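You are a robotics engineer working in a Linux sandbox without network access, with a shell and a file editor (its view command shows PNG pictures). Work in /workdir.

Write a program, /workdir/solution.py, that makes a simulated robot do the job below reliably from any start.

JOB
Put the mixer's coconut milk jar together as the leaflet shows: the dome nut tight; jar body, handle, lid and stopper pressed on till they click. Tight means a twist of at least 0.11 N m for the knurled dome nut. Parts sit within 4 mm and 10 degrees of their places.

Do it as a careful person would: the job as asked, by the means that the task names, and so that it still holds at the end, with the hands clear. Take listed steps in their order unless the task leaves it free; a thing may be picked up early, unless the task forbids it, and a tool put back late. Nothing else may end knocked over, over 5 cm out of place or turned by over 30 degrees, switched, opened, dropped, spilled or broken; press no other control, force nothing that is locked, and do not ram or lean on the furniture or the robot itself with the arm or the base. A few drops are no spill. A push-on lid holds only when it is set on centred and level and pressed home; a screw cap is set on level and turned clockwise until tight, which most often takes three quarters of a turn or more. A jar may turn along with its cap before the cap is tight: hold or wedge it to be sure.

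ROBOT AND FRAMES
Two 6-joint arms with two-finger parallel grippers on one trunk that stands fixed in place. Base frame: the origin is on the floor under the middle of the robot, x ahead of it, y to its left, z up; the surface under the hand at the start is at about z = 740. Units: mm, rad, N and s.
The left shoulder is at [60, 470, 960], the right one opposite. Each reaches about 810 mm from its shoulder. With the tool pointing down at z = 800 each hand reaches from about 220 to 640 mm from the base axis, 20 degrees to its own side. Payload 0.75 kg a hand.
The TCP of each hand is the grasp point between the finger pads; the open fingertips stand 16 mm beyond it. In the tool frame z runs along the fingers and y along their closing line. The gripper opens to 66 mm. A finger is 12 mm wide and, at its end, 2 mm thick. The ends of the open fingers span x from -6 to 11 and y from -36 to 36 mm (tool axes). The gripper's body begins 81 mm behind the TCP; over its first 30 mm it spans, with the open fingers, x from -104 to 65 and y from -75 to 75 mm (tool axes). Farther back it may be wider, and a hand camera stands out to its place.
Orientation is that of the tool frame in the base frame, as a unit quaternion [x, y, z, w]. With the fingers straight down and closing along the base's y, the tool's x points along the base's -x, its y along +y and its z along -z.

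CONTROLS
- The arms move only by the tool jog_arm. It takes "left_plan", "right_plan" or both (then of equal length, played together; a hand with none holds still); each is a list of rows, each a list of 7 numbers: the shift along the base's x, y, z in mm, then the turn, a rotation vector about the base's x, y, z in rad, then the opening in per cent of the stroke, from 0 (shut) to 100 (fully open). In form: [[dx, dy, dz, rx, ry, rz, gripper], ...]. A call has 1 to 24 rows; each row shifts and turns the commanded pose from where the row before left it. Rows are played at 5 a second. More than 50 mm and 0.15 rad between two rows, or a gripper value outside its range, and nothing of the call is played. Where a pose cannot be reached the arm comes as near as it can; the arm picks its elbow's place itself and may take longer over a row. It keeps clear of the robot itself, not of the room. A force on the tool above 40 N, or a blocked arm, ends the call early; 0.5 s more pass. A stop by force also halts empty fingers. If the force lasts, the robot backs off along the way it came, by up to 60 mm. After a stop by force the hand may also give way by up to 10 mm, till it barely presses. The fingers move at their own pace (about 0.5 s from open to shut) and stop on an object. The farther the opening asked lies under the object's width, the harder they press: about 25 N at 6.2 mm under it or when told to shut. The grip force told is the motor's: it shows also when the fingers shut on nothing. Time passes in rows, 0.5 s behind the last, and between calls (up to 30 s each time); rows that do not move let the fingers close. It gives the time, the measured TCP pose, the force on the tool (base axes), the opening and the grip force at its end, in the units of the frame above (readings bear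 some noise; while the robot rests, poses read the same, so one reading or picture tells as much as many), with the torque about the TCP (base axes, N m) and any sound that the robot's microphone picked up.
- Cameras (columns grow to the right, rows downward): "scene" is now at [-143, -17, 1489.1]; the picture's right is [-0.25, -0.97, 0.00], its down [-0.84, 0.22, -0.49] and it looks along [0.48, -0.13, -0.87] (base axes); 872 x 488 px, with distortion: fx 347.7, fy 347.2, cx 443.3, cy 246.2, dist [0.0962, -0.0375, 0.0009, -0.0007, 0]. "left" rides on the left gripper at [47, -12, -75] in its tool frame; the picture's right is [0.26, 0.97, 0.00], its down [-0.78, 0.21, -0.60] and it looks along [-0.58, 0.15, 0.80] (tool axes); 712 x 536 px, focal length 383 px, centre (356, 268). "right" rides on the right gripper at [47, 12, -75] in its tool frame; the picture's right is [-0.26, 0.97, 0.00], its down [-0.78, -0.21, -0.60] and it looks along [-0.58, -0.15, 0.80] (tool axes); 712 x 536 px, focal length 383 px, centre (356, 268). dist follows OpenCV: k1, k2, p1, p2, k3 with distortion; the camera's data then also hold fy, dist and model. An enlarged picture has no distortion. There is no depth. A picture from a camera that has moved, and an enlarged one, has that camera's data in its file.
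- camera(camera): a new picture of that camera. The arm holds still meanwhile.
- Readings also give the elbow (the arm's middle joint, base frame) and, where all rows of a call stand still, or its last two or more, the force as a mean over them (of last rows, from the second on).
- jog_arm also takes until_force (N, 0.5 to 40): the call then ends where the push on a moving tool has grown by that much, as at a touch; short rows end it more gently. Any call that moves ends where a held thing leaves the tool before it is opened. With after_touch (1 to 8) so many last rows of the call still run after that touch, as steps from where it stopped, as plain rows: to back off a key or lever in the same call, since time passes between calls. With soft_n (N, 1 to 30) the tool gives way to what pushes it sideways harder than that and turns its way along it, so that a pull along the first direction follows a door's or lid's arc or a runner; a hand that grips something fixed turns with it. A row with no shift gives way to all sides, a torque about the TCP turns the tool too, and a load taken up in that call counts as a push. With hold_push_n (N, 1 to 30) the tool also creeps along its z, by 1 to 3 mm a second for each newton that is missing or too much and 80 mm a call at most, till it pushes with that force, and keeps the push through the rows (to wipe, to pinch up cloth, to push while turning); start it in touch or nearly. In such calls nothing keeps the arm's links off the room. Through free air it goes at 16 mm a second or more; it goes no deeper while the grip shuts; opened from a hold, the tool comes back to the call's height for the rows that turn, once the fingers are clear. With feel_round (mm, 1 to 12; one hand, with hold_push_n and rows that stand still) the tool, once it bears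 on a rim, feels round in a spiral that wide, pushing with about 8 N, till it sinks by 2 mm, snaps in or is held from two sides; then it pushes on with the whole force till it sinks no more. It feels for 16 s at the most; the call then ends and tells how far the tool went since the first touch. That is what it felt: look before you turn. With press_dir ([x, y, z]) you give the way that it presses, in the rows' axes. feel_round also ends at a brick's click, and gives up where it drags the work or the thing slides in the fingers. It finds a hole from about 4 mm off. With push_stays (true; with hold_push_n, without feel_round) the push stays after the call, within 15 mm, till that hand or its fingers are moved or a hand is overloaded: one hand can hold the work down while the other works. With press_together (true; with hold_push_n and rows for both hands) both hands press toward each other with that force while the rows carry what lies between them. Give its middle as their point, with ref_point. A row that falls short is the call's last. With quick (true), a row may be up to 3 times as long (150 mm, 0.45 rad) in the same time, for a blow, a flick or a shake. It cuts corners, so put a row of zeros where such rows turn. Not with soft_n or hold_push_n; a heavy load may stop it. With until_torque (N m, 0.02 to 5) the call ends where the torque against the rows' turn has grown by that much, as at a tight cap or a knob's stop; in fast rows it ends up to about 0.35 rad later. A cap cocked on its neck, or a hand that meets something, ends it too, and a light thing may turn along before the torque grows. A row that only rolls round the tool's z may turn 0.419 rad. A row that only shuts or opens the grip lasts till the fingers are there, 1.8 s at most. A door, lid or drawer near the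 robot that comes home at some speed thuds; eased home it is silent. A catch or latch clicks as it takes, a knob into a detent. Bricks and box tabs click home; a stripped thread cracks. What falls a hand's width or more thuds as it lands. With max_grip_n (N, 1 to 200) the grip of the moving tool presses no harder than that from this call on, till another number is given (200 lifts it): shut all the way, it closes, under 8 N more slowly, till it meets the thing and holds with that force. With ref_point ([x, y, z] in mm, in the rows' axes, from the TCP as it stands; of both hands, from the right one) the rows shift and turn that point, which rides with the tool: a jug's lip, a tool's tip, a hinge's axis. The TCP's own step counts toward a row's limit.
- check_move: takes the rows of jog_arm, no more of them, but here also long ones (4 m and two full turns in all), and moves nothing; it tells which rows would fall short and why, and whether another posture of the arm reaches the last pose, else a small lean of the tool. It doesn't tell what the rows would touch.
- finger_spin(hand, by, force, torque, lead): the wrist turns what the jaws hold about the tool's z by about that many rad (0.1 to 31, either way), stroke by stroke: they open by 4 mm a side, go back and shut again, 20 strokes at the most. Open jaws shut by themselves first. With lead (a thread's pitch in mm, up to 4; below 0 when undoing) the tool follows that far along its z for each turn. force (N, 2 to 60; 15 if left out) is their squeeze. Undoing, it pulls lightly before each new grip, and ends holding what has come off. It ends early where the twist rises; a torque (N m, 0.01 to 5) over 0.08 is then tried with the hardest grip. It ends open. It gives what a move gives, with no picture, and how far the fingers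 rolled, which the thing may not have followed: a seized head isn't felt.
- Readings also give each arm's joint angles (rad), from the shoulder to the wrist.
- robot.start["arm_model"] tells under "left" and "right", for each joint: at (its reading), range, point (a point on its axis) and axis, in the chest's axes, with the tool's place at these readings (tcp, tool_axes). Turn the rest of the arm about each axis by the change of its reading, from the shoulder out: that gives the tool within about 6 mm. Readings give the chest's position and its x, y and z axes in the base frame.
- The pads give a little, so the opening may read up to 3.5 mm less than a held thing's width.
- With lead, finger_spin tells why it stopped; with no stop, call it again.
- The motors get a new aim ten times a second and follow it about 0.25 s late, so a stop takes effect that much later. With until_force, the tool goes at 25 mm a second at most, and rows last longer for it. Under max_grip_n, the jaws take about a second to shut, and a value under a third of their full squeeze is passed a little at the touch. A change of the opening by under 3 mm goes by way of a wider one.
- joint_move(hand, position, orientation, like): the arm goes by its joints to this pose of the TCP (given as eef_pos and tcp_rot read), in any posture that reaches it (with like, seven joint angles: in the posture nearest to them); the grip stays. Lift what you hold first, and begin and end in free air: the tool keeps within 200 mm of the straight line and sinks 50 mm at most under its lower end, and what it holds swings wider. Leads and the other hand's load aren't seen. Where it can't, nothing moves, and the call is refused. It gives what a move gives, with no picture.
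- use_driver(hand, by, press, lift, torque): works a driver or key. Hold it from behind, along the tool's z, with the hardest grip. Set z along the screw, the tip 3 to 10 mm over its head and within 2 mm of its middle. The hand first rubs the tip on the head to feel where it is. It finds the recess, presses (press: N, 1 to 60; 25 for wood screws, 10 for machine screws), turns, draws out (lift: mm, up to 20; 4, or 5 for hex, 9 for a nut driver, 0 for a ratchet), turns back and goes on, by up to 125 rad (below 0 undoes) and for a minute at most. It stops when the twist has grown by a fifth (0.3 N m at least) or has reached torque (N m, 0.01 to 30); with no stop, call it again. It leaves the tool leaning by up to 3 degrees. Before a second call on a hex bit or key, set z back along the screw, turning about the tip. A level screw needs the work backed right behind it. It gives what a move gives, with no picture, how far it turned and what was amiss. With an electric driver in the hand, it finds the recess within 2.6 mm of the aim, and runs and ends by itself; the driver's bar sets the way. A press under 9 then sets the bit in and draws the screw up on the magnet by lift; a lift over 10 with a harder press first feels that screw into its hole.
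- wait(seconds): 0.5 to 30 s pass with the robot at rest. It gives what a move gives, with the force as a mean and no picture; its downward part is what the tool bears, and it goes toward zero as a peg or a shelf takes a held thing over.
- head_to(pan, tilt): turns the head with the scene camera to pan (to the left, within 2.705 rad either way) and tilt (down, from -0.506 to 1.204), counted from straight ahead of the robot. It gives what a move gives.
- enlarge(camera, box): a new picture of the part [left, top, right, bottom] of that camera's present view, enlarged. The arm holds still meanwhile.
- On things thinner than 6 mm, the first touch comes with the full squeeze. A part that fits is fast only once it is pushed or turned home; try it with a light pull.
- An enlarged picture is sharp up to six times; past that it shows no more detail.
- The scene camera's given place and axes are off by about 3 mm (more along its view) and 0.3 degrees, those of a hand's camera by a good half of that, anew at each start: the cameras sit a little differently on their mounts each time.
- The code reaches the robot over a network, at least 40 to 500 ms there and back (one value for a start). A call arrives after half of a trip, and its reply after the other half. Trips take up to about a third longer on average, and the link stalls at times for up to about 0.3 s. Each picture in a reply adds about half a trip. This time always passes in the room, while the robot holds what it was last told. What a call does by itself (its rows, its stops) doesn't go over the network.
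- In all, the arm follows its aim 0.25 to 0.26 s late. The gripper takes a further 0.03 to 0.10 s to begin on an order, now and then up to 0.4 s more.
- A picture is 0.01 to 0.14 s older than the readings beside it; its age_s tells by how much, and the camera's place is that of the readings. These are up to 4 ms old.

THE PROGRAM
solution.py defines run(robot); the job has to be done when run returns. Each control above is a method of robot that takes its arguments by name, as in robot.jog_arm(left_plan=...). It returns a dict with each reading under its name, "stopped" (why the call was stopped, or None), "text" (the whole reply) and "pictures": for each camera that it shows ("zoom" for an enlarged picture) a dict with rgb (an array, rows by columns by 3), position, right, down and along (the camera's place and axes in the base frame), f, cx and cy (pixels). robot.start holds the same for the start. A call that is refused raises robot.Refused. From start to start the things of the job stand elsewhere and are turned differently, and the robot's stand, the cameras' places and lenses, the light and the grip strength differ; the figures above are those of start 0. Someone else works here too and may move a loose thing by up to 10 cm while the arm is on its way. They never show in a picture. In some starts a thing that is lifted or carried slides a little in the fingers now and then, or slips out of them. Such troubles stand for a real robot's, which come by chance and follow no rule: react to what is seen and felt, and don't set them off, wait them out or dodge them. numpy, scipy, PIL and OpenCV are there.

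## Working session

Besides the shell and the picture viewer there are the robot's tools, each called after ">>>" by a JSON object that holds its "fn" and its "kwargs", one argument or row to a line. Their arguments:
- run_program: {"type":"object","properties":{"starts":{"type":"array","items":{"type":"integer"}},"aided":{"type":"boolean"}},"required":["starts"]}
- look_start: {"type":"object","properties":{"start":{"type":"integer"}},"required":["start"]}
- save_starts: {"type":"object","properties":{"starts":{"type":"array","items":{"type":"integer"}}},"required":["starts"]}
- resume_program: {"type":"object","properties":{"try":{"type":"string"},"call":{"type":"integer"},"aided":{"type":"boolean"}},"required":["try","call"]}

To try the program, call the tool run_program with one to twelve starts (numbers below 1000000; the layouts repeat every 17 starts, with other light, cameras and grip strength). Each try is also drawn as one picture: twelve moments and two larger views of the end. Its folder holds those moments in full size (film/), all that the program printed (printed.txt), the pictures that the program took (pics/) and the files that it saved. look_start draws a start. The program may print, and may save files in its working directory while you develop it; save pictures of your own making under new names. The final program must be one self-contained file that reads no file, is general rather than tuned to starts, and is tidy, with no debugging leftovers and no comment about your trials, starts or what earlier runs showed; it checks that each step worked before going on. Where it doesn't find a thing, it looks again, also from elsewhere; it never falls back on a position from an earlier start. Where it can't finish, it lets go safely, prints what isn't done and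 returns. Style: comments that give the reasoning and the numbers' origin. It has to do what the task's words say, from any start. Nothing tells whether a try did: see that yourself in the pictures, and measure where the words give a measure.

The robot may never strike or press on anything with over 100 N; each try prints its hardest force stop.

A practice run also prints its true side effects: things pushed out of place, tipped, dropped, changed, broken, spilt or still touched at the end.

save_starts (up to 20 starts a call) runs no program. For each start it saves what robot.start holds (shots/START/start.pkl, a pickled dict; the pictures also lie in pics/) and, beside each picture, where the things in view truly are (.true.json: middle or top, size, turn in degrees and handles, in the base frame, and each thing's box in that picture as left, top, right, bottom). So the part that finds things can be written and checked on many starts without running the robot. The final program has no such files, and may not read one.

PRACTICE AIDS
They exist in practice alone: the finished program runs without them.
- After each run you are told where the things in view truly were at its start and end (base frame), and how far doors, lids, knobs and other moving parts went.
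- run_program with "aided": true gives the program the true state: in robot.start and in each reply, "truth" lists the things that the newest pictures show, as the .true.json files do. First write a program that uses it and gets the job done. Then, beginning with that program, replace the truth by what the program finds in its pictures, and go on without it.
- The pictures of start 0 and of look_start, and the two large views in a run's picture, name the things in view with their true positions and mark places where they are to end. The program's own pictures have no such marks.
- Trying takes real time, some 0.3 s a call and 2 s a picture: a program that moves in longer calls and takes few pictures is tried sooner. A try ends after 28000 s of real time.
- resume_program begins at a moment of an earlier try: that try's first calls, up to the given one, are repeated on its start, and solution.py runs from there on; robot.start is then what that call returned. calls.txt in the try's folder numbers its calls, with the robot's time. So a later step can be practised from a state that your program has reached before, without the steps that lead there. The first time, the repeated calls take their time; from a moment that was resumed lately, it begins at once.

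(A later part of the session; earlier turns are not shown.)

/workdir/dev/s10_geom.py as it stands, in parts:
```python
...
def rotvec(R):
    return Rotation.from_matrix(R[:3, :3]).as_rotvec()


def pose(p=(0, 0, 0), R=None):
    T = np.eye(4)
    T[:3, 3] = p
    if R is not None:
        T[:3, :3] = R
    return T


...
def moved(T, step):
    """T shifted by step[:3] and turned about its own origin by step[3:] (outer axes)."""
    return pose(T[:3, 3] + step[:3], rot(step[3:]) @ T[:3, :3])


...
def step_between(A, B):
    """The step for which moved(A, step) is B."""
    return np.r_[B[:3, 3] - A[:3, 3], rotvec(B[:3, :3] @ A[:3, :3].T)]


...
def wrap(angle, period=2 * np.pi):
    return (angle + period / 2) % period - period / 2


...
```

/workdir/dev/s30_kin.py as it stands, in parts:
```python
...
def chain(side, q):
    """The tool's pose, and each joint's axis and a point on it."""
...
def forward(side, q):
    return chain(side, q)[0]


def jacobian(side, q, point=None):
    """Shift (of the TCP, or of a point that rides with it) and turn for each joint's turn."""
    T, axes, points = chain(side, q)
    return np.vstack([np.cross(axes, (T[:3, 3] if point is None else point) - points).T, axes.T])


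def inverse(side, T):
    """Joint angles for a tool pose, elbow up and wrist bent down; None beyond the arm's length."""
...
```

View /workdir/pics/m0.png

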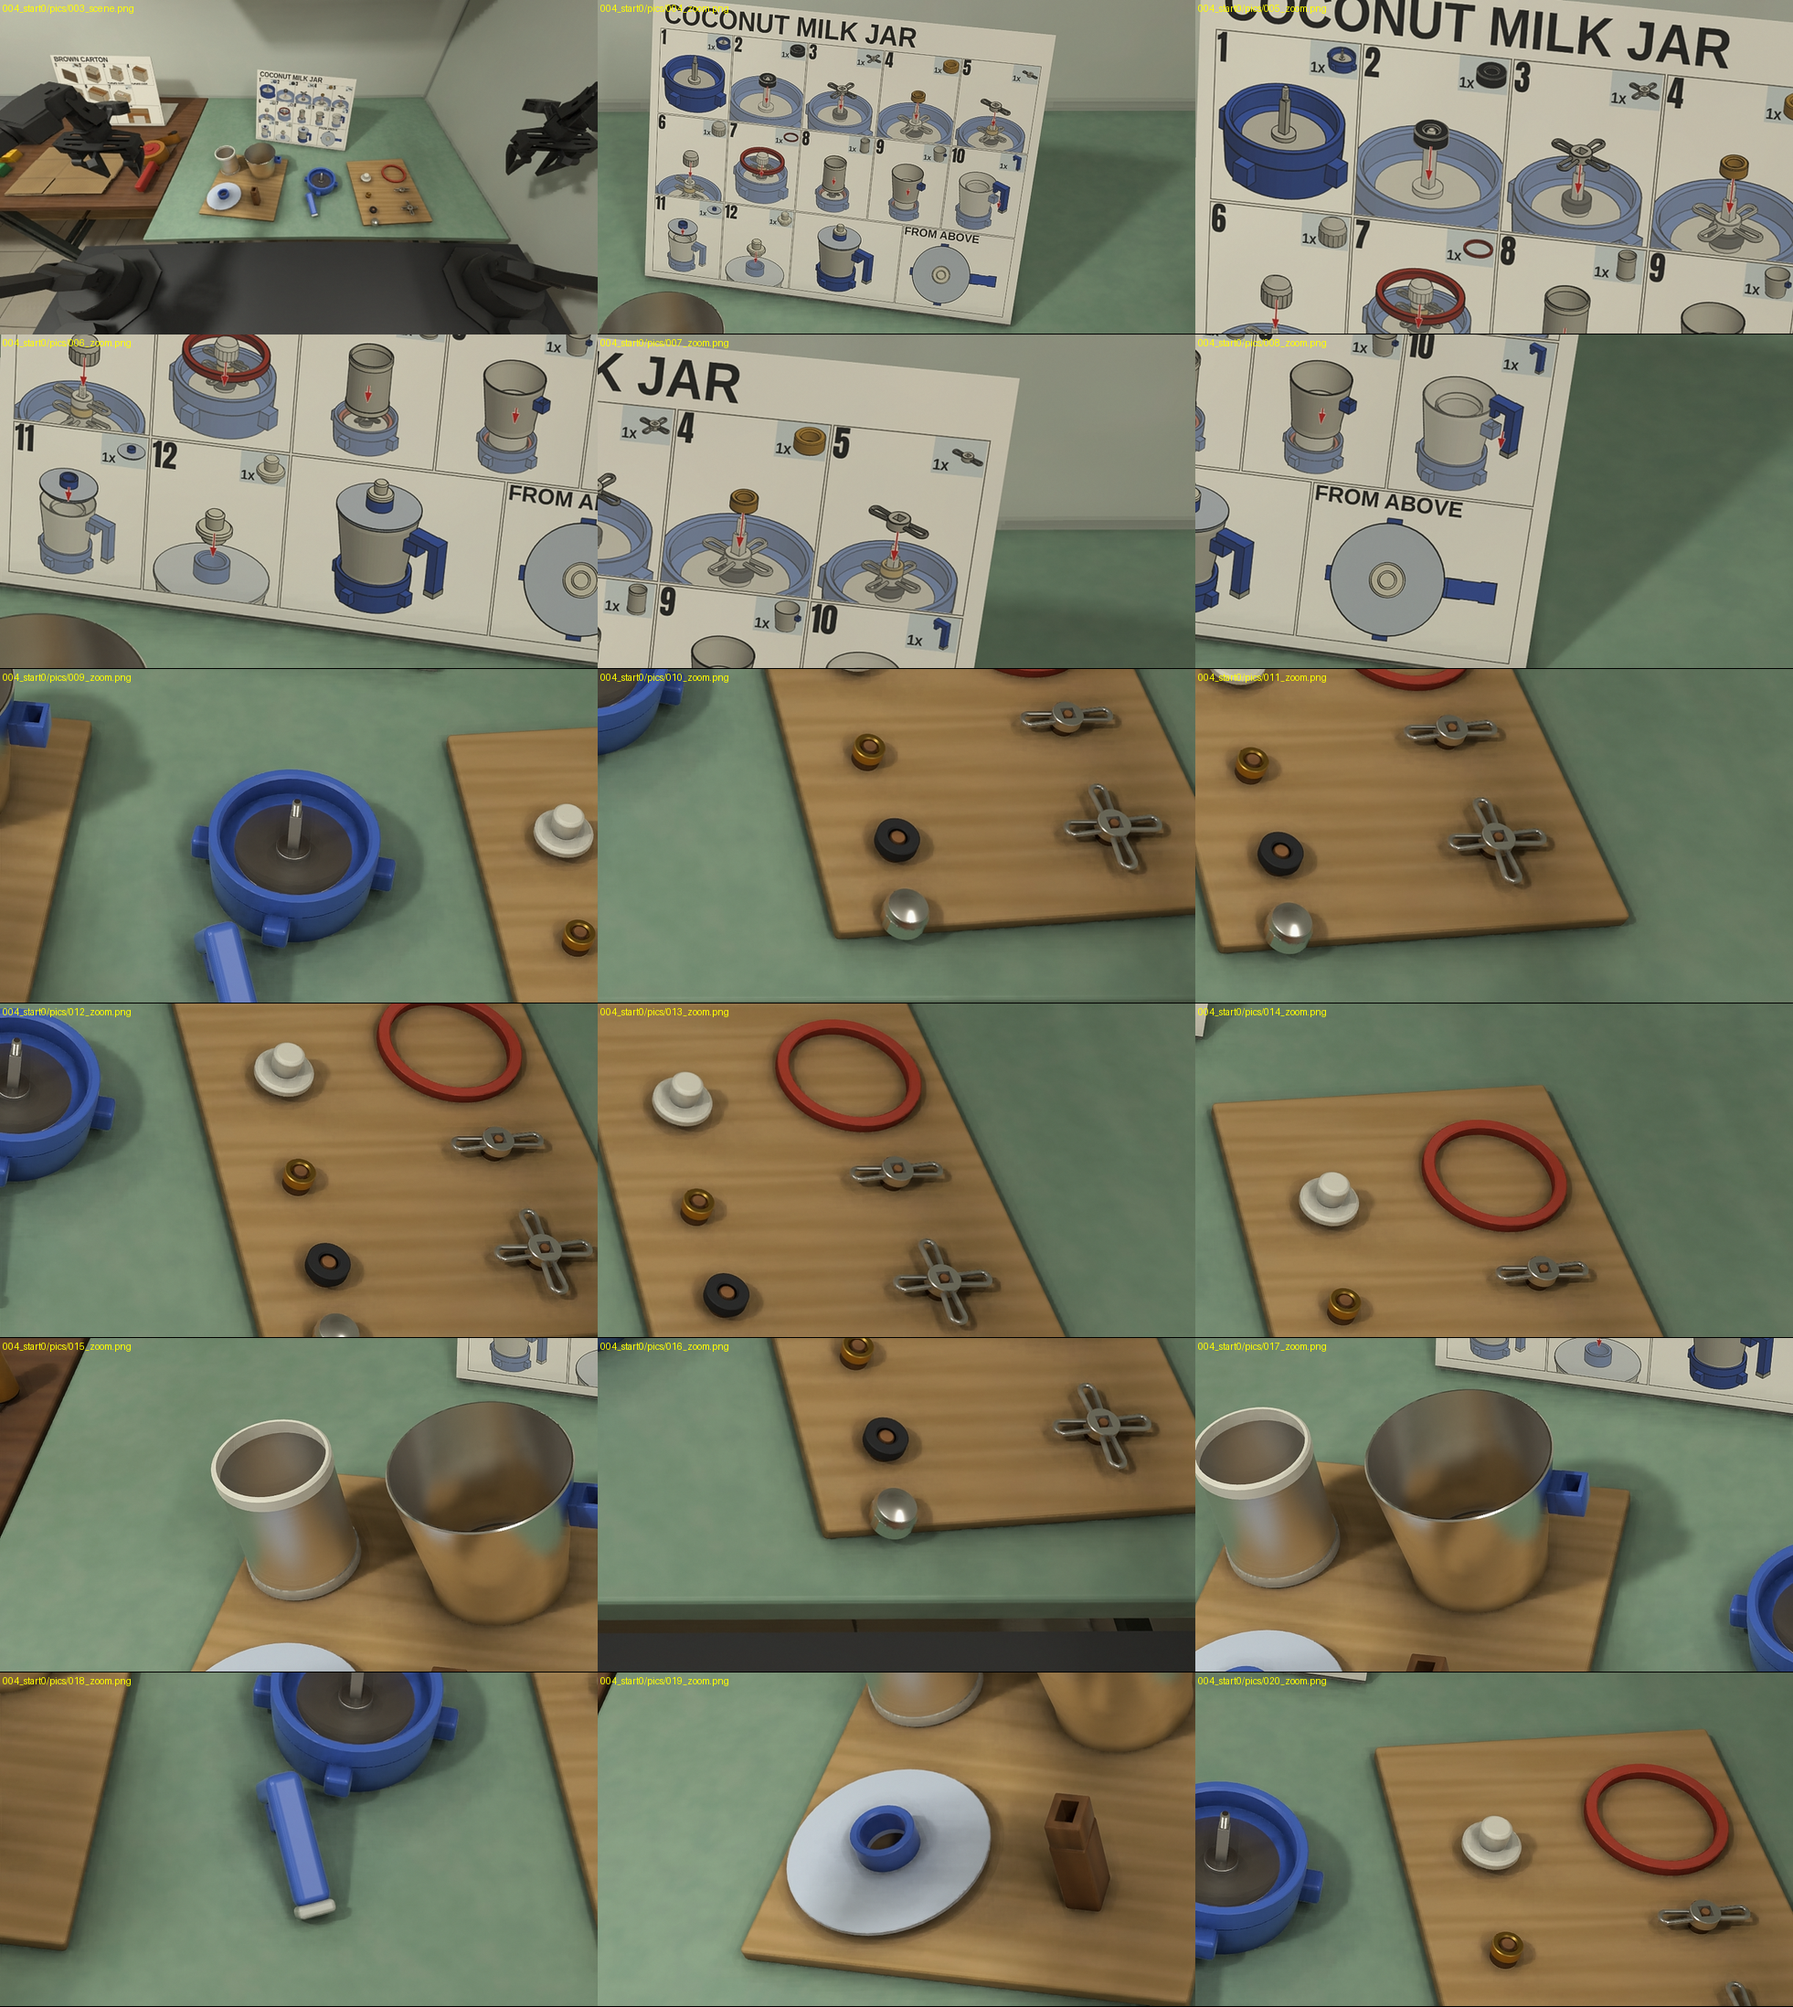

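```bash
cd /workdir/dev; cat > k1.py <<'E'
import pickle,sys
for f in ['s10_geom','s30_kin']: exec(open(f'/workdir/dev/{f}.py').read())
np.set_printoptions(precision=1,suppress=True,linewidth=200)
def tool_of(r,h): return pose(r[h+'_eef_pos'],Rotation.from_quat(r[h+'_tcp_rot']).as_matrix())
def series(d,h):
    L=pickle.load(open(f'../runs/{d}/log.pkl','rb')); C=tool_of(L[0][2],h); out=[]; qp=np.array(L[0][2][h+'_joint angles'])[[0,1,3,4,5,6]]
    for n,k,r in L[1:]:
        if n=='jog_arm' and k.get(h+'_plan'):
            for row in k[h+'_plan']: C=moved(C,np.array(row[:6]))
            if 'out of reach' in r['text'] or r['stopped']: print('#',r['text'][:200]); 
            q=np.array(r[h+'_joint angles'])[[0,1,3,4,5,6]]
            qc=inverse(SIDE[h],C)
            if qc is None: continue
            W=np.r_[r[h+'_contact_force'],np.array(r[h+'_wrist_torque'])*1000]
            tau=jacobian(SIDE[h],q).T@W/1000
            dq=np.linalg.solve(jacobian(SIDE[h],q),step_between(tool_of(r,h),C))
            out.append((q,dq,tau,q-qp,r['clock'])); qp=q
    return out
if __name__=='__main__':
  for d,h in [('005_start0','right'),('007_start17','right'),('007_start17','left')]:
    S=series(d,h); print(d,h)
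    for q,dq,tau,m,t in S[:26]: print('%.1f'%t,(m*1000).round().astype(int),'defl',dq*1000,'tau',np.array2string(tau,precision=2))
    D=np.array([s[1] for s in S]);T=np.array([s[2] for s in S])
    for j in range(6):
        a=np.polyfit(T[:,j],D[:,j]*1000,1); print(j,a,np.std(D[:,j]*1000-np.polyval(a,T[:,j])))
E
python3 k1.py
```

```text
005_start0 right
5.0 [-147  195  179   17 -405 -669] defl [  3.3  12.7  -5.2 -17.7  -2.6   5.7] tau [ 0.13 -1.53 -1.22  0.09 -0.2   0.02]
6.2 [ 0  2  4 -2 -3 -1] defl [  4.    9.3  -5.2 -16.9  -1.9   8.2] tau [ 0.2  -0.94 -0.45  0.15  0.14  0.03]
7.5 [0 0 0 0 0 0] defl [  4.    9.5  -6.3 -16.9  -1.    8.2] tau [ 0.19 -0.95 -0.33  0.09  0.23  0.03]
8.8 [0 2 0 0 0 0] defl [  4.2   9.5  -7.  -16.9  -0.3   8.4] tau [-0.03 -0.38 -0.11  0.01  0.13 -0.01]
12.3 [0 0 0 0 0 0] defl [  2.3  12.  -14.2 -16.9   4.5   6.6] tau [ 0.16 -0.65  0.39  0.13  0.56  0.06]
13.2 [0 3 0 0 3 0] defl [  1.3   8.7 -13.9 -17.1  -1.5   5.6] tau [0.32 0.45 2.07 0.2  1.31 0.08]
14.0 [0 2 0 0 0 0] defl [ -0.2  10.9 -19.3 -17.1   1.7   4.2] tau [0.05 0.3  1.89 0.07 1.28 0.06]
14.9 [-1  4 -5  0  4 -2] defl [ -0.4   9.3 -17.1 -16.2  -1.6   3.6] tau [0.19 0.66 2.7  0.17 1.71 0.12]
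15.7 [-4  1 -6  0  1 -4] defl [  1.3   9.7 -18.1 -17.    1.6   5.6] tau [0.06 0.74 2.61 0.11 1.57 0.08]
16.6 [ 0  2 -3  0  2  0] defl [  1.5  11.5 -19.2 -17.    1.    5.8] tau [0.12 0.8  2.82 0.12 1.71 0.1 ]
17.4 [0 0 0 0 0 0] defl [  0.2  13.3 -21.9 -17.    1.8   4.5] tau [0.24 0.58 2.45 0.17 1.51 0.06]
18.3 [-3  4 -7  0  4 -3] defl [  1.4  12.7 -19.8 -17.    0.4   5.6] tau [0.88 0.97 2.92 0.4  1.7  0.06]
19.2 [ 0  3 -2  0  0  0] defl [  0.1  10.2 -18.2 -16.   -1.5   4. ] tau [-0.16  1.    2.88  0.01  1.69  0.08]
20.0 [-2  2 -5  0  3 -2] defl [ -0.3  12.1 -19.  -16.9   0.    3.9] tau [-0.01  0.71  2.73  0.03  1.7   0.05]
20.9 [0 0 0 0 0 0] defl [  1.2   9.3 -14.2 -16.9  -1.9   5.3] tau [0.15 0.73 1.91 0.15 1.09 0.11]
21.8 [ 0  0 -2  0  0  0] defl [  2.7   6.8  -9.7 -16.9  -3.9   6.8] tau [0.19 0.23 0.78 0.14 0.48 0.03]
22.6 [ 0  0  2  0 -2  0] defl [  3.9   4.7  -6.6 -15.9  -3.2   7.7] tau [ 0.   -0.58 -0.92  0.06 -0.38  0.04]
23.5 [ 0  0  0  0 -1  0] defl [  5.5   2.1  -2.2 -15.9  -5.    9.2] tau [ 0.18 -0.4  -1.34  0.1  -0.77  0.  ]
24.3 [0 0 0 0 0 0] defl [  7.1  -0.2   1.3 -15.9  -6.2  10.8] tau [-0.1  -0.77 -1.41 -0.01 -0.67  0.03]
25.2 [ 0  0  3  0 -2  0] defl [  9.   -1.4  -0.7 -15.9  -3.1  12.8] tau [-0.21 -0.43 -1.76 -0.09 -1.09 -0.05]
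26.1 [ 0  0  7  0 -2  0] defl [  9.4  -6.3   1.4 -15.   -7.5  12.9] tau [ 0.04 -0.43 -2.25  0.01 -1.46 -0.07]
26.9 [ 0  0  4  0 -3  2] defl [ 11.1  -6.9  -1.1 -15.1  -4.3  12.8] tau [-0.47 -0.68 -2.12 -0.2  -1.24 -0.07]
27.8 [ 4  0  7  0 -4  2] defl [ 10.5  -9.2  -4.2 -16.1  -0.7  12.7] tau [-0.14 -0.67 -2.86 -0.07 -1.78 -0.04]
28.6 [ 0 -2  3  0 -2  0] defl [ 11.7 -10.8  -4.8 -15.2  -1.3  13.6] tau [-0.45 -0.34 -2.8  -0.16 -1.89 -0.05]
29.5 [0 0 0 0 0 1] defl [ 12.3  -8.6  -8.5 -15.2   0.2  14.3] tau [-0.26  0.52 -0.8  -0.1  -0.87 -0.04]
30.4 [1 0 0 0 2 2] defl [ 11.4  -7.  -10.8 -16.2  -0.8  13.7] tau [-0.32  0.89  0.47 -0.15 -0.11 -0.04]
0 [-8.6  5.6] 3.600555085197689
1 [ 0.8 -0.7] 8.746997068809703
2 [-3.3 -9.2] 2.726176461168111
3 [  2.2 -16.1] 1.7649587413840357
4 [ 0.6 -1.6] 2.446858750117475
5 [-68.5  10. ] 2.3439563256497826
007_start17 right
5.2 [ -30  198  -56    5 -152 -551] defl [ -0.8   6.6 -10.8  -8.1  -2.4   0.2] tau [ 0.2  -0.16  1.25  0.18  1.04  0.06]
7.2 [-2  0 -1  4 -2 -6] defl [  2.    6.6 -10.9 -13.    1.8   8.5] tau [0.43 0.34 1.09 0.14 0.68 0.01]
9.5 [ 0  0 -2 -2  5  0] defl [  2.2   6.1  -9.3 -10.7  -4.4   8.4] tau [0.08 0.21 2.29 0.12 1.53 0.06]
11.8 [ 0  0  0  2  0 -1] defl [  2.3   5.4  -8.  -12.7  -4.4  11. ] tau [-0.03  0.43  2.03 -0.05  1.28  0.03]
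14.0 [ 0  0 -2  1 -1  0] defl [  2.1   5.1  -6.4 -13.8  -3.    8.7] tau [ 0.43 -0.07  1.32  0.1   1.05 -0.05]
18.0 [  208    31   187  -288  -475 -1151] defl [ 13.3   2.3  15.8 -37.  -28.3  31. ] tau [ 0.02 -1.2  -1.02 -0.01 -0.23  0.08]
20.5 [-189 -236  438   60 -243  452] defl [  7.8  -7.2  13.  -57.8 -20.4  69. ] tau [ 0.45  0.31 -1.96 -0.08 -1.14 -0.09]
24.0 [ -59   -8  -87  131  360 1051] defl [ -6.6   0.3 -12.3  -6.6   2.1   9.2] tau [ 0.16  0.79  0.79  0.01  0.11 -0.09]
28.6 [  -66  -122  -169   180   295 -2087] defl [  3.2 -22.1  11.2 -17.7 -40.    7.7] tau [0.23 0.93 1.01 0.06 0.08 0.06]
30.1 [-21  17 -39   1   7 -23] defl [  4.6  -8.3  10.8 -16.7 -37.7   8. ] tau [0.63 0.75 2.6  0.22 1.3  0.06]
31.1 [  9 -14  19   0  -4   9] defl [ 16.1 -25.8  29.2 -20.  -43.3  20.6] tau [-0.3  -0.21 -2.13 -0.16 -1.25 -0.1 ]
32.5 [ 20 -33  39   0  -7  21] defl [ 14.5 -24.9  29.  -20.8 -43.5  19.3] tau [-0.15 -0.28 -2.12 -0.02 -1.19 -0.05]
33.5 [ -7  12 -18   0   2  -9] defl [  2.8  -7.1  10.1 -20.1 -41.5   9.1] tau [0.24 0.42 1.91 0.11 1.03 0.07]
35.2 [  -8    9  -12    9   16 -154] defl [  4.4  -7.8  12.2 -14.7 -40.6   2.6] tau [0.28 0.5  2.09 0.08 1.05 0.07]
36.4 [  0   2  -3 -10  -7 142] defl [ 10.7 -16.2  23.4 -18.1 -45.7  20.3] tau [ 0.1  -0.15  0.12  0.04  0.22 -0.07]
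38.0 [  3   0   3 -13 -19 160] defl [ 15.5 -20.6  28.1 -21.7 -39.4  22.6] tau [-0.23 -0.19 -1.93 -0.   -1.11  0.02]
39.2 [   0   -2    2   13   17 -146] defl [  5.6 -14.4  20.2 -16.9 -45.1   6. ] tau [0.2  0.55 1.33 0.06 0.53 0.06]
40.6 [-50 -21  33  94 -58 -94] defl [  4.9 -22.2  29.2  -7.9 -43.6   4.9] tau [-0.09 -0.44 -2.36  0.17 -1.27  0.04]
41.6 [ 43  10 -23 -89  49  78] defl [ 13.7  -2.1   7.8 -21.9 -34.9  20.8] tau [-0.14  0.69  2.27 -0.25  1.06 -0.07]
43.1 [ 47  35 -47 -89  67  84] defl [ 15.2  -5.1  13.  -25.2 -40.4  19.3] tau [-0.09  0.31  2.2  -0.06  1.26 -0.07]
44.3 [-35 -17  28  78 -60 -66] defl [  2.7 -21.6  27.8 -13.5 -43.3   6.6] tau [ 0.09  0.03 -2.07  0.13 -1.32  0.06]
50.4 [ 397  148   28 -227 -433 3338] defl [ -6.2   3.6  -7.7  24.3 -11.9 -23.3] tau [-0.   -0.    1.97  0.08  1.24 -0.03]
51.4 [ 22  19 -21 -29  11 156] defl [ -9.2   2.3  -4.9  28.6 -13.5 -25.4] tau [-0.32  0.34  1.88 -0.03  1.01 -0.01]
54.8 [ -893   126  -213   349   398 -2264] defl [ -5.6   2.8 -13.  -14.7   1.2  -7.9] tau [0.25 0.48 2.62 0.02 1.58 0.1 ]
56.9 [ 185 -159  105  -33   59   24] defl [  4.7 -15.9  11.9 -18.9  -7.7   4.6] tau [-0.01 -0.44 -2.16  0.18 -1.29 -0.04]
60.2 [ 377  351 -501 -311  238 1569] defl [-2.9 -3.  -0.6 11.1 -3.2 -1. ] tau [-0.43  0.69  2.25  0.08  1.43 -0.01]
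0 [-2.8  2.9] 6.976381640059392
1 [ 6.6 -9.1] 10.186553440701806
2 [-4.1  7.2] 10.538174279045805
3 [  2.1 -10.2] 15.23503893163491
4 [  1.7 -15.4] 18.46091572031982
5 [-36.2   7.2] 15.555976777486233
007_start17 left
3.2 [-819 -703  864   -5 -172 -813] defl [  8.2  -1.5  23.8 -13.8 -18.7   8.7] tau [ 0.03 -0.15 -1.69  0.02 -1.09  0.06]
109.6 [ 552  596 -433    8 -165   35] defl [ 12.6  16.9 -17.4 -21.4  -6.2   9.9] tau [-0.21  0.66  2.25 -0.09  1.23  0.09]
111.4 [ 0  6 -6  0  0 -2] defl [ 12.2  12.5 -12.2 -21.4  -7.1  11.4] tau [-0.36  0.79  2.24 -0.14  1.28  0.08]
113.6 [ 2  0 -1  0  0 -2] defl [ 12.1  11.8 -10.5 -21.4  -8.1  13.7] tau [-0.03  0.12  0.89 -0.06  0.67  0.04]
115.9 [ 0  0  0 -3  1  0] defl [ 11.7  13.1 -12.  -18.6  -6.8  14.4] tau [-0.24  0.02  0.95 -0.22  0.73 -0.08]
119.3 [ 127 -355  448   35 -350 1391] defl [ -4.8   2.1   2.5  23.8 -11.1 -18.4] tau [-0.14 -0.1  -1.99 -0.04 -1.13 -0.04]
124.2 [   42   248  -382   -63   398 -1984] defl [ 21.9  -0.4   6.6 -32.3 -24.7  18.1] tau [-0.32  0.58  2.29 -0.03  1.26  0.05]
127.9 [ 201   19   93  -49 -334 1625] defl [ 7.1 19.9 -8.  -2.   4.6  8.9] tau [-0.26 -0.72 -0.64 -0.14 -0.08 -0.05]
131.1 [ -283  -179   205   -63  -118 -1189] defl [  8.2  -3.2   4.9 -36.9 -14.2  27.9] tau [ 0.27  0.14 -2.24  0.09 -1.36  0.1 ]
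132.6 [-23   8 -17   5  -2 -31] defl [  7.2  13.8 -10.8 -31.7 -10.9  29. ] tau [0.2  0.9  2.59 0.24 1.28 0.03]
133.6 [14 -3 14 -7 -2 17] defl [ 17.1 -10.3  10.8 -36.5 -13.   43.8] tau [ 0.23  0.07 -2.04 -0.01 -1.2  -0.03]
135.0 [ 23 -30  31 -10   0  28] defl [ 17.8  -5.4  10.6 -34.4 -15.7  43.8] tau [-0.15  0.13 -2.02 -0.19 -1.2  -0.05]
136.0 [-12   9 -15   5   0 -16] defl [  6.   12.3  -7.1 -31.3 -10.7  29.7] tau [0.46 0.51 2.19 0.29 1.12 0.04]
137.6 [ 17  12 -18 -61  33 203] defl [ 16.1  14.8  -8.4 -35.4  -6.1  39. ] tau [-0.45  0.91  2.75  0.05  1.34 -0.03]
138.8 [ -19    0    0   66  -26 -204] defl [  8.4  -0.4  11.2 -36.8 -19.2  33.2] tau [-0.16 -0.43 -1.19 -0.1  -0.52  0.06]
140.5 [ -24    0    9   72  -23 -215] defl [  5.3  -9.4  14.7 -31.8 -20.3  24.4] tau [ 0.62 -0.44 -2.13  0.18 -1.11  0.04]
141.7 [ 10   0   0 -59  13 190] defl [ 21.3  -0.9   2.5 -46.2  -7.5  53.1] tau [-0.42  0.43 -0.07 -0.21 -0.24 -0.08]
145.8 [ 199  194 -223  132  410 1730] defl [  0.6  18.7 -12.7  17.8  -9.2  -2.5] tau [ 0.17  0.57  2.51 -0.07  1.4  -0.14]
151.8 [  -84    64   -49  -155  -210 -2885] defl [  1.3 -14.1  33.8 -23.  -49.3  13.4] tau [ 0.27 -0.96 -1.68  0.07 -0.7   0.08]
156.4 [  42 -101  139   66  215 1951] defl [-1.9 -5.8  7.7 -4.2 -2.4 17.6] tau [-0.03 -0.06 -2.63 -0.23 -1.86 -0.09]
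158.7 [-209   -7 -110  136 -216 -670] defl [  5.4  13.  -10.9 -11.3 -13.9   5. ] tau [0.28 0.54 2.43 0.09 1.51 0.08]
161.1 [  40 -312  381  -38  -65  593] defl [ 8.8  1.   9.2 -8.  -9.7 12.6] tau [ 0.03 -0.08 -2.11 -0.01 -1.35 -0.06]
162.6 [-18  12 -11   2   0 -19] defl [ -0.5  18.9 -13.1  -6.1  -5.3   4.4] tau [-0.02  0.29  2.07  0.03  1.19  0.05]
163.6 [ 14 -10  13  -2   0  16] defl [11.7  1.2  5.3 -8.7 -6.1 15.9] tau [-0.28  0.1  -1.76 -0.14 -1.1  -0.05]
165.2 [ 25 -34  28  -5   0  28] defl [ 15.6   4.4   8.6  -9.6 -12.4  20.2] tau [-0.22 -0.4  -2.15 -0.12 -1.2  -0.06]
166.2 [-19  13  -9   1   0 -21] defl [  6.1  20.7 -11.2  -5.8 -10.2  10.8] tau [0.04 0.6  2.24 0.03 1.19 0.03]
0 [-11.1   8.5] 5.664660872963334
1 [8.9 4.4] 9.804790275048658
2 [-4.2  2.4] 10.193721540265251
3 [-25.8 -18.7] 15.458928808316523
4 [  0.2 -12.5] 10.46165328103467
5 [-19.   18.1] 14.372869762267376
```

```bash
cd /workdir/dev; cat > k2.py <<'E'
exec(open('k1.py').read().split("def series")[0])
from scipy.optimize import least_squares
def data(d,h):
    L=pickle.load(open(f'../runs/{d}/log.pkl','rb')); T0=tool_of(L[0][2],h); qp=np.array(L[0][2][h+'_joint angles'])[[0,1,3,4,5,6]]
    A=np.eye(4); out=[]; dp=np.zeros(3); dR=np.eye(3)
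    for n,k,r in L[1:]:
        if n=='jog_arm' and k.get(h+'_plan'):
            prev=None
            for row in k[h+'_plan']:
                if np.any(row[:6]): last=np.array(row[:6])
                dp=dp+row[:3]; dR=rot(row[3:6])@dR
            q=np.array(r[h+'_joint angles'])[[0,1,3,4,5,6]]
            out.append((q,dp.copy(),dR.copy(),q-qp,np.linalg.solve(jacobian(SIDE[h],q),last),r)); qp=q
    return T0,out
def grav(side,q):
    T,ax,pt=chain(side,q)
    com=[(pt[1]+pt[2])/2,(pt[2]+pt[4])/2,(pt[4]+T[:3,3])/2]
    G=np.zeros((3,6))
    for k,(c,n) in enumerate(zip(com,(2,3,6))):
        G[k,:n]=np.cross(ax[:n],c-pt[:n])[:,2]/1000
    return G
for d,h in [('007_start17','right'),('007_start0','right'),('006_start0','right'),('007_start17','left'),('007_start0','left'),('006_start0','left')]:
    T0,S=data(d,h); side=SIDE[h]
    def res(x,full=False):
        C0=moved(T0,x[:6]*[1,1,1,.001,.001,.001]); R=[];M=[]
        for q,dp,dR,m,lastq,r in S:
            C=pose(C0[:3,3]+dp,dR@C0[:3,:3]); df=np.linalg.solve(jacobian(side,q),step_between(forward(side,q),C))*1000
            ok=(np.abs(m)>0.012)&(np.sign(m)==np.sign(lastq))
            G=grav(side,q)
            sag=np.r_[0,x[12]*G[0,1]+x[13]*G[1,1]+x[14]*G[2,1],x[15]*G[1,2]+x[16]*G[2,2],x[17]*G[2,3],x[18]*G[2,4],0]
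            R.append((df-x[6:12]*np.sign(m)-sag)*ok); M.append(ok)
        if full: return np.array(R),np.array(M)
        return np.r_[np.ravel(R),x[12:]*0.01,x[:6]*0.05]
    s=least_squares(res,np.zeros(19),loss='soft_l1'); R,M=res(s.x,True)
    print(d,h,'off',s.x[:6],'delta',s.x[6:12],'g',s.x[12:],'rms',np.sqrt((R**2).sum(0)/M.sum(0)),M.sum(0))
    print('   start tilt',rotvec(np.diag([-1,1,-1.])@T0[:3,:3].T)*1000)
E
python3 k2.py
```

```text
007_start17 right off [  2.1   1.9   7.5  10.5 -17.2  -0.2] delta [ 3.8 11.1  9.9  2.8  2.4  6.4] g [103.8 -29.   39.8  13.9  32.9  44.2  85.9] rms [2.8 3.  3.  3.8 3.2 5.2] [27 28 37 26 35 39]
   start tilt [ 14. -16.  -4.]
007_start0 right off [  0.6   0.9   8.2  18.4 -14.6  -2. ] delta [ 5.  10.7  9.9  3.9  3.1  6.5] g [ 144.5 -110.4   96.4   76.8  -22.5  144.9   90.5] rms [2.1 4.3 5.7 3.1 3.5 3.7] [27 29 36 24 37 39]
   start tilt [ 16. -14.  -6.]
006_start0 right off [ -64.2  -14.2  137.5   82.2 -255.  -385. ] delta [-42.6  -3.2  15.3  12.6   4.4  -8.9] g [-971.5  341.2   55.6 1322.5 -420.7 -828.6  610.8] rms [ 60.5  71.2  90.  109.   67.6 119.1] [17 42 43 26 42 34]
   start tilt [ 16. -14.  -6.]
007_start17 left off [  0.7  -0.2   9.6 -19.7 -11.5   0.9] delta [5.4 8.4 9.1 3.3 1.6 7.9] g [ -30.6   49.8   13.  -259.5  153.9  216.9  -58.9] rms [2.5 4.2 5.3 3.8 2.7 4.6] [25 16 19 16 15 28]
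   start tilt [-18. -14.   6.]
007_start0 left off [  0.4  -1.    8.7 -22.3  -8.7  -4.5] delta [ 4.4 11.3  9.5  3.1  2.2  7.2] g [108.1  51.2 -21.  141.1 -22.8 190.1 117. ] rms [2.  6.1 5.6 2.2 4.  4.7] [26 15 21 16 14 29]
   start tilt [-20. -10.   2.]
006_start0 left off [-1.9 11.1  4.3  2.   4.   9.1] delta [14.4 14.3  5.9 -5.3  8.6  9.7] g [-244.7  172.   -29.9 -131.8   22.8  467.  -208.6] rms [15.3 14.  13.6 15.2  7.2 13.9] [10 15 16  5 13 11]
   start tilt [-20. -10.   2.]
```

```bash
cd /workdir/dev; cat > k3.py <<'E'
exec(open('k1.py').read().split("def series")[0])
np.set_printoptions(precision=2,suppress=True,linewidth=200)
L=pickle.load(open('../runs/005_start0/log.pkl','rb'))
h='right'
Q=np.array([r[h+'_joint angles'] for n,k,r in L if 'left_eef_pos' in r])[:,[0,1,3,4,5,6]]
tick=2*np.pi/4096
print('frac',np.std(wrap(Q/tick,1),axis=0), np.abs(np.exp(2j*np.pi*Q/tick).mean(0)))
pp=None
for n,k,r in L[1:]:
    if n!='jog_arm' or not k.get('right_plan'): print(n); continue
    rows=np.array(k['right_plan']); p=np.array(r[h+'_eef_pos']); q=np.array(r[h+'_joint angles'])[[0,1,3,4,5,6]]
    if pp is not None: print('%.1f'%r['clock'],len(rows),rows[:,:3].sum(0),'->',p-pp,((q-qq)/tick).round().astype(int), 'cmd',(np.linalg.solve(jacobian(1,q),rows[:,:6].sum(0))/tick).round(1),r[h+'_contact_force'])
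    pp=p;qq=q
E
python3 k3.py
```

```text
frac [0.28 0.25 0.28 0.15 0.28 0.32] [0.08 0.18 0.04 0.73 0.09 0.27]
jog_arm
6.2 3 [0. 0. 0.] -> [ 0.3 -0.4 -1.6] [ 0  1  3 -1 -2 -1] cmd [ 0. -0. -0. -0.  0. -0.] [-0.6, 0.1, 2.2]
7.5 3 [0. 0. 0.] -> [-0.1 -0.1 -0.2] [0 0 0 0 0 0] cmd [ 0. -0. -0. -0.  0. -0.] [-0.9, -0.2, 2.3]
8.8 3 [0. 0. 0.] -> [ 0.  -0.1 -0.2] [0 1 0 0 0 0] cmd [ 0. -0. -0. -0.  0. -0.] [-0.2, -0.3, 1.0]
wait
12.3 1 [1. 0. 0.] -> [-0.4 -0.1 -0.9] [0 0 0 0 0 0] cmd [-1.   1.5 -2.5 -0.   1.  -0.9] [-2.5, -1.7, 1.7]
13.2 1 [1. 0. 0.] -> [-0.3 -0.5 -1.4] [0 2 0 0 2 0] cmd [-1.   1.5 -2.5 -0.   1.  -0.9] [-5.5, -4.0, -0.2]
14.0 1 [1. 0. 0.] -> [-0.1 -0.1 -0.5] [0 1 0 0 0 0] cmd [-1.   1.5 -2.5 -0.   1.  -0.9] [-4.8, -4.2, 0.2]
14.9 1 [1. 0. 0.] -> [ 1.  -0.1 -0.1] [-1  3 -3  0  3 -1] cmd [-1.   1.5 -2.5 -0.   1.  -0.9] [-6.7, -5.4, -0.3]
15.7 1 [1. 0. 0.] -> [ 1.7 -0.2 -0.1] [-3  1 -4  0  1 -3] cmd [-0.9  1.5 -2.6 -0.   1.  -0.9] [-6.2, -5.4, -0.7]
16.6 1 [1. 0. 0.] -> [ 0.8 -0.3  0.5] [ 0  1 -2  0  1  0] cmd [-0.9  1.5 -2.6 -0.   1.  -0.9] [-6.8, -5.7, -0.7]
17.4 1 [1. 0. 0.] -> [0.2 0.1 0.1] [0 0 0 0 0 0] cmd [-0.9  1.5 -2.6 -0.   1.  -0.9] [-6.3, -5.0, -0.4]
18.3 1 [1. 0. 0.] -> [ 1.6 -0.2  0.3] [-2  3 -5  0  3 -2] cmd [-0.9  1.6 -2.6 -0.   1.  -0.9] [-7.9, -4.6, -1.1]
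19.2 1 [1. 0. 0.] -> [ 0.7  0.3 -0.7] [ 0  2 -1  0  0  0] cmd [-0.9  1.6 -2.6 -0.   1.1 -0.9] [-6.2, -6.0, -1.1]
20.0 1 [1. 0. 0.] -> [0.9 0.4 0.7] [-1  1 -3  0  2 -1] cmd [-0.9  1.6 -2.6 -0.   1.1 -0.9] [-6.5, -5.9, -0.5]
20.9 1 [-1.  0.  0.] -> [0.1 0.1 0. ] [0 0 0 0 0 0] cmd [ 0.9 -1.6  2.6  0.  -1.1  0.9] [-4.5, -3.4, -0.9]
21.8 1 [-1.  0.  0.] -> [0.1 0.  0.1] [ 0  0 -1  0  0  0] cmd [ 0.9 -1.6  2.6  0.  -1.1  0.9] [-2.1, -1.3, -0.2]
22.6 1 [-1.  0.  0.] -> [ 0.2  0.1 -0.1] [ 0  0  1  0 -1  0] cmd [ 0.9 -1.6  2.6  0.  -1.1  0.9] [1.6, 1.6, 1.1]
23.5 1 [-1.  0.  0.] -> [0.1 0.  0. ] [ 0  0  0  0 -1  0] cmd [ 0.9 -1.6  2.6  0.  -1.1  0.9] [2.9, 3.2, 0.5]
24.3 1 [-1.  0.  0.] -> [ 0.  -0.1 -0.1] [0 0 0 0 0 0] cmd [ 0.9 -1.6  2.6  0.  -1.1  0.9] [2.8, 2.4, 1.3]
25.2 1 [-1.  0.  0.] -> [-0.4 -0.7 -1.1] [ 0  0  2  0 -1  0] cmd [ 0.9 -1.6  2.6  0.  -1.1  0.9] [4.6, 3.5, 0.3]
26.1 1 [-1.  0.  0.] -> [-1.2 -0.6 -1.7] [ 0  0  5  0 -1  0] cmd [ 0.9 -1.6  2.6  0.  -1.1  0.9] [5.6, 5.1, 0.0]
26.9 1 [-1.  0.  0.] -> [-0.6 -0.7 -1. ] [ 0  0  3  0 -2  1] cmd [ 0.9 -1.5  2.6  0.  -1.1  0.9] [5.6, 3.6, 0.7]
27.8 1 [-1.  0.  0.] -> [-1.6  0.1 -1.9] [ 3  0  5  0 -3  1] cmd [ 0.9 -1.5  2.6  0.  -1.   0.9] [7.1, 6.1, 0.3]
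28.6 1 [-1.  0.  0.] -> [-0.8 -0.8 -0.9] [ 0 -1  2  0 -1  0] cmd [ 0.9 -1.5  2.6  0.  -1.   0.9] [7.9, 5.9, -0.5]
29.5 1 [0. 1. 0.] -> [-0.3  0.3  0. ] [0 0 0 0 0 1] cmd [ 1.   1.4 -2.4  0.   0.9  1. ] [3.4, 2.3, -1.8]
30.4 1 [0. 1. 0.] -> [-1.   0.9  0.1] [1 0 0 0 1 1] cmd [ 1.   1.4 -2.4  0.   0.9  1. ] [0.6, -0.5, -2.1]
31.2 1 [0. 1. 0.] -> [-1.2  0.6  0.3] [3 0 0 0 1 3] cmd [ 1.   1.4 -2.4  0.   0.9  1. ] [-0.2, -2.1, -1.7]
32.1 1 [0. 1. 0.] -> [0.1 0.1 0.2] [0 0 0 0 0 0] cmd [ 1.   1.4 -2.4  0.   0.9  1. ] [-0.6, -0.5, -3.0]
33.0 1 [0. 1. 0.] -> [-0.2  1.3  0.5] [ 2  0 -2  0  1  2] cmd [ 1.   1.4 -2.4  0.   0.9  1. ] [-3.6, -3.6, -2.4]
33.8 1 [0. 1. 0.] -> [0.8 0.9 2.1] [ 0  0 -5  0  2  0] cmd [ 1.   1.4 -2.4  0.   0.9  1. ] [-4.2, -4.4, -1.9]
34.7 1 [0. 1. 0.] -> [-0.4  0.8  0.1] [1 0 0 0 0 1] cmd [ 1.   1.4 -2.4  0.   0.9  1. ] [-3.8, -4.1, -1.2]
35.5 1 [0. 1. 0.] -> [-0.4  1.5  1.2] [ 2  0 -3  0  1  2] cmd [ 1.   1.4 -2.4  0.   0.9  1. ] [-5.5, -5.8, -1.5]
36.4 1 [0. 1. 0.] -> [0.7 0.8 0.7] [ 0  0 -2  0  0  0] cmd [ 1.   1.4 -2.4 -0.   0.9  1. ] [-6.1, -7.0, -0.3]
37.3 1 [0. 1. 0.] -> [0.  2.  0.3] [ 1  2 -5  0  1  1] cmd [ 1.   1.5 -2.4 -0.   1.   1. ] [-6.2, -5.8, -1.0]
38.1 1 [ 0. -1.  0.] -> [0.1 0.1 0. ] [0 0 0 0 0 0] cmd [-1.  -1.5  2.4  0.  -1.  -1. ] [-3.4, -3.2, 0.1]
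39.0 1 [ 0. -1.  0.] -> [0.  0.1 0.1] [0 0 0 0 0 0] cmd [-1.  -1.5  2.4  0.  -1.  -1. ] [-0.3, -2.0, -0.1]
39.9 1 [ 0. -1.  0.] -> [ 0.1  0.1 -0.1] [0 0 0 0 0 0] cmd [-1.  -1.5  2.4  0.  -1.  -1. ] [0.6, 0.2, 0.5]
40.7 1 [ 0. -1.  0.] -> [0.1 0.1 0. ] [ 0  0  0  0 -1  0] cmd [-1.  -1.5  2.4  0.  -1.  -1. ] [3.3, 2.8, 0.2]
41.6 1 [ 0. -1.  0.] -> [-0.3 -0.6 -0.6] [ 0  0  1  0 -1  0] cmd [-1.  -1.5  2.4  0.  -1.  -1. ] [3.7, 4.6, 1.9]
42.5 1 [ 0. -1.  0.] -> [-0.3 -0.7 -1.2] [ 0  0  3  0  0 -1] cmd [-1.  -1.4  2.4 -0.  -1.  -1. ] [4.3, 4.6, 1.1]
43.4 1 [ 0. -1.  0.] -> [-1.1 -0.6 -1.3] [ 0  0  3  0 -2  0] cmd [-1.  -1.4  2.4 -0.  -1.  -1. ] [5.7, 6.3, -0.7]
44.2 1 [ 0. -1.  0.] -> [ 0.5 -1.3 -0.6] [-1  0  3  0 -1 -1] cmd [-1.  -1.4  2.4 -0.  -0.9 -1. ] [5.4, 6.5, 0.3]
45.1 1 [ 0. -1.  0.] -> [ 0.  -1.3 -1.1] [-1  0  1  0 -1 -3] cmd [-1.  -1.4  2.4 -0.  -0.9 -1. ] [5.7, 6.9, -0.6]
45.9 1 [ 0. -1.  0.] -> [ 0.2 -0.3 -0.1] [-1  0  1  0  0  0] cmd [-1.  -1.4  2.4 -0.  -0.9 -1. ] [5.4, 5.9, 0.0]
46.8 1 [0. 0. 1.] -> [ 0.2 -0.3  0.1] [ 0 -1  0  0  0  0] cmd [-0.  -0.8 -1.  -0.   1.8  0. ] [6.7, 6.8, -1.0]
47.7 1 [0. 0. 1.] -> [-0.3 -0.5  0.9] [-1 -1  0  0  1  0] cmd [-0.  -0.8 -1.  -0.   1.8  0. ] [6.2, 6.2, -1.0]
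48.5 1 [0. 0. 1.] -> [-0.4 -0.5  0. ] [ 0  0  0  0  2 -1] cmd [ 0.  -0.8 -1.  -0.   1.8  0. ] [3.9, 5.4, -2.1]
49.4 1 [0. 0. 1.] -> [-0.2 -0.1  0.8] [ 0 -1  1  0  1  0] cmd [-0.  -0.8 -1.  -0.   1.8  0. ] [5.2, 5.5, -2.1]
50.3 1 [0. 0. 1.] -> [-0.2 -0.3  0.9] [ 0 -1  0  0  1  0] cmd [-0.  -0.8 -1.  -0.   1.8  0. ] [5.2, 5.1, -2.1]
51.1 1 [0. 0. 1.] -> [-0.5 -0.5  1.5] [ 0 -3  0  0  3  0] cmd [-0.  -0.8 -1.  -0.   1.8  0. ] [4.5, 5.1, -2.7]
52.0 1 [0. 0. 1.] -> [-0.3 -0.3  0.2] [0 0 0 0 1 0] cmd [ 0.  -0.8 -1.  -0.   1.8  0. ] [1.2, 2.3, -3.0]
52.9 1 [0. 0. 1.] -> [-0.3 -0.2  0.2] [0 0 0 0 1 0] cmd [-0.  -0.8 -1.  -0.   1.8  0. ] [1.1, 2.6, -2.6]
53.7 1 [0. 0. 1.] -> [-0.2 -0.2  0.2] [ 0 -1  0  0  1  0] cmd [ 0.  -0.8 -1.  -0.   1.8  0. ] [1.9, 1.1, -2.8]
54.6 1 [0. 0. 1.] -> [-0.1 -0.5  0.6] [ 0  0 -1  0  3  0] cmd [-0.  -0.8 -1.  -0.   1.8  0. ] [1.1, 1.4, -3.8]
55.5 1 [ 0.  0. -1.] -> [0.1 0.  0.2] [0 0 0 0 0 0] cmd [ 0.   0.8  1.   0.  -1.8 -0. ] [1.0, 1.2, -2.0]
56.3 1 [ 0.  0. -1.] -> [0.5 0.6 0. ] [ 0  0  0  0 -1  0] cmd [ 0.   0.8  1.   0.  -1.8 -0. ] [2.6, 4.3, -1.2]
57.2 1 [ 0.  0. -1.] -> [0.2 0.1 0.2] [ 0 -1  0  0 -1  0] cmd [ 0.   0.8  1.   0.  -1.8 -0. ] [1.5, 1.9, -1.3]
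58.0 1 [ 0.  0. -1.] -> [0.1 0.1 0.1] [0 0 0 0 0 0] cmd [ 0.   0.8  1.   0.  -1.8 -0. ] [1.5, 1.8, -0.8]
58.9 1 [ 0.  0. -1.] -> [0.6 0.4 0.3] [ 0  0  0  0 -3  0] cmd [ 0.   0.8  1.   0.  -1.8 -0. ] [1.2, 1.5, -0.5]
59.8 1 [ 0.  0. -1.] -> [0.4 0.3 0.1] [ 0  0  0  0 -1  0] cmd [ 0.   0.8  1.   0.  -1.8 -0. ] [1.8, 2.8, -0.6]
60.6 1 [ 0.  0. -1.] -> [0.6 0.5 0.2] [ 0  0  0  0 -2  0] cmd [-0.   0.8  1.   0.  -1.8 -0. ] [4.1, 4.7, 0.5]
61.5 1 [ 0.  0. -1.] -> [ 0.1  0.1 -0.4] [ 0  0  1  0 -3  0] cmd [-0.   0.8  1.   0.  -1.8 -0. ] [3.3, 4.4, 0.0]
62.4 1 [ 0.  0. -1.] -> [ 0.1 -0.1 -0.1] [ 0  0  0  0 -1  0] cmd [-0.   0.8  1.   0.  -1.8 -0. ] [3.1, 3.7, 1.5]
63.2 1 [ 0.  0. -1.] -> [-0.2  0.  -1.3] [ 0  0  2  0 -3  0] cmd [ 0.   0.8  1.   0.  -1.8 -0. ] [3.7, 4.3, 1.1]
64.1 1 [0. 0. 0.] -> [0.5 0.8 0.2] [-1  0  0  3 -3 -3] cmd [-1.8 -2.5  4.1  4.5 -5.5 -3.5] [2.5, 2.3, 0.6]
65.0 1 [0. 0. 0.] -> [-0.9  0.  -2.1] [-1  0  6  3 -6 -2] cmd [-1.8 -2.4  4.1  4.5 -5.5 -3.5] [4.5, 5.0, 0.2]
65.8 1 [0. 0. 0.] -> [ 0.6  0.2 -1.3] [-3 -1  3  7 -5 -6] cmd [-1.8 -2.4  4.1  4.6 -5.4 -3.6] [5.8, 5.1, 0.7]
66.7 1 [0. 0. 0.] -> [-0.5 -0.8 -2.3] [-1 -1  7  1 -9 -3] cmd [-1.8 -2.4  4.1  4.6 -5.4 -3.7] [6.5, 7.7, -1.1]
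67.5 1 [0. 0. 0.] -> [0.1 0.5 0.1] [-3  0  0  8 -1 -5] cmd [-1.8 -2.4  4.1  4.7 -5.4 -3.8] [6.0, 5.9, -1.3]
68.4 1 [0. 0. 0.] -> [ 0.  -0.2  0.7] [ 0 -3  5  1 -6  0] cmd [-1.8 -2.3  4.1  4.7 -5.4 -3.8] [6.4, 6.7, -0.7]
69.3 1 [0. 0. 0.] -> [-0.1 -0.1  0. ] [-1 -1  0  0  0  0] cmd [ 1.8  2.3 -4.1 -4.7  5.4  3.8] [2.0, 2.8, -0.9]
70.1 1 [0. 0. 0.] -> [-1.  -1.9  0.1] [ 0  0  0 -3  7 -1] cmd [ 1.8  2.3 -4.  -4.7  5.4  3.8] [-1.8, -1.6, -2.4]
71.0 1 [0. 0. 0.] -> [-0.1 -1.3  1.6] [ 0  0 -3 -2  8  6] cmd [ 1.8  2.4 -4.  -4.6  5.4  3.7] [-4.3, -3.5, -2.2]
71.9 1 [0. 0. 0.] -> [ 1.4 -1.2  0.7] [ 0  0 -2 -7  2  1] cmd [ 1.8  2.4 -4.  -4.6  5.4  3.6] [-4.4, -4.4, -1.2]
72.7 1 [0. 0. 0.] -> [ 0.4 -0.8  1.8] [ 1  0 -3 -5  7  3] cmd [ 1.8  2.4 -4.  -4.5  5.4  3.6] [-4.1, -6.5, -0.6]
73.6 1 [0. 0. 0.] -> [ 0.5 -0.3  0.8] [ 0  1 -3 -2  2  3] cmd [ 1.8  2.4 -4.1 -4.5  5.4  3.5] [-5.8, -6.7, -0.4]
74.5 1 [0. 0. 0.] -> [-0.4  0.9  0. ] [ 3  0 -2 -4  3  0] cmd [ 0.   0.1 -0.1 -0.   0.1 -5.7] [-5.1, -6.1, 0.1]
75.4 1 [0. 0. 0.] -> [-0.7 -0.5  0.2] [ 0  0  0  0  3 -1] cmd [ 0.   0.1 -0.1 -0.1  0.1 -5.6] [-4.6, -4.1, 0.1]
76.3 1 [0. 0. 0.] -> [0.1 0.2 0.1] [ 0  1 -1  0  0 -8] cmd [ 0.   0.1 -0.1 -0.1  0.1 -5.6] [-6.1, -5.3, 0.0]
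77.1 1 [0. 0. 0.] -> [0.8 1.  0. ] [ 1  0  0  0 -5 -6] cmd [ 0.   0.1 -0.1 -0.   0.1 -5.7] [-1.6, -2.1, 0.3]
78.0 1 [0. 0. 0.] -> [-0.4 -0.3  0. ] [ 0  0  0  1  2 -5] cmd [ 0.   0.1 -0.1 -0.   0.1 -5.7] [-4.6, -3.4, 0.7]
78.9 1 [0. 0. 0.] -> [ 0.6  1.1 -0.1] [ 0  0  0  0 -3 -5] cmd [ 0.   0.1 -0.1 -0.   0.1 -5.7] [0.1, -1.3, 0.1]
79.7 1 [0. 0. 0.] -> [-1.2 -1.3  0.2] [ 0  0  0  0  6 -3] cmd [-0.  -0.1  0.1  0.1 -0.1  5.6] [-6.0, -4.9, -1.5]
80.6 1 [0. 0. 0.] -> [1.  0.9 0. ] [ 0  0  0  0 -3  6] cmd [-0.  -0.1  0.1  0.  -0.1  5.7] [-2.3, -2.7, -0.5]
81.5 1 [0. 0. 0.] -> [-0.8 -0.6 -0.1] [ 0  0 -1  0  3  5] cmd [-0.  -0.1  0.1  0.  -0.1  5.7] [-5.3, -5.1, -0.6]
82.4 1 [0. 0. 0.] -> [1.1 1.  0.2] [ 0  0  0  0 -6  6] cmd [ 0.  -0.1  0.1 -0.  -0.1  5.7] [-1.3, -0.8, 0.0]
83.3 1 [0. 0. 0.] -> [-0.1 -0.8 -0.2] [ 0  0  0 -2  3  9] cmd [-0.  -0.1  0.1  0.  -0.1  5.7] [-5.2, -3.9, -0.3]
84.2 1 [0. 0. 0.] -> [0.  0.9 0.1] [ 0  0  0  2 -2  3] cmd [-0.  -0.1  0.1  0.  -0.1  5.7] [1.4, 0.8, -0.3]
check_move
```

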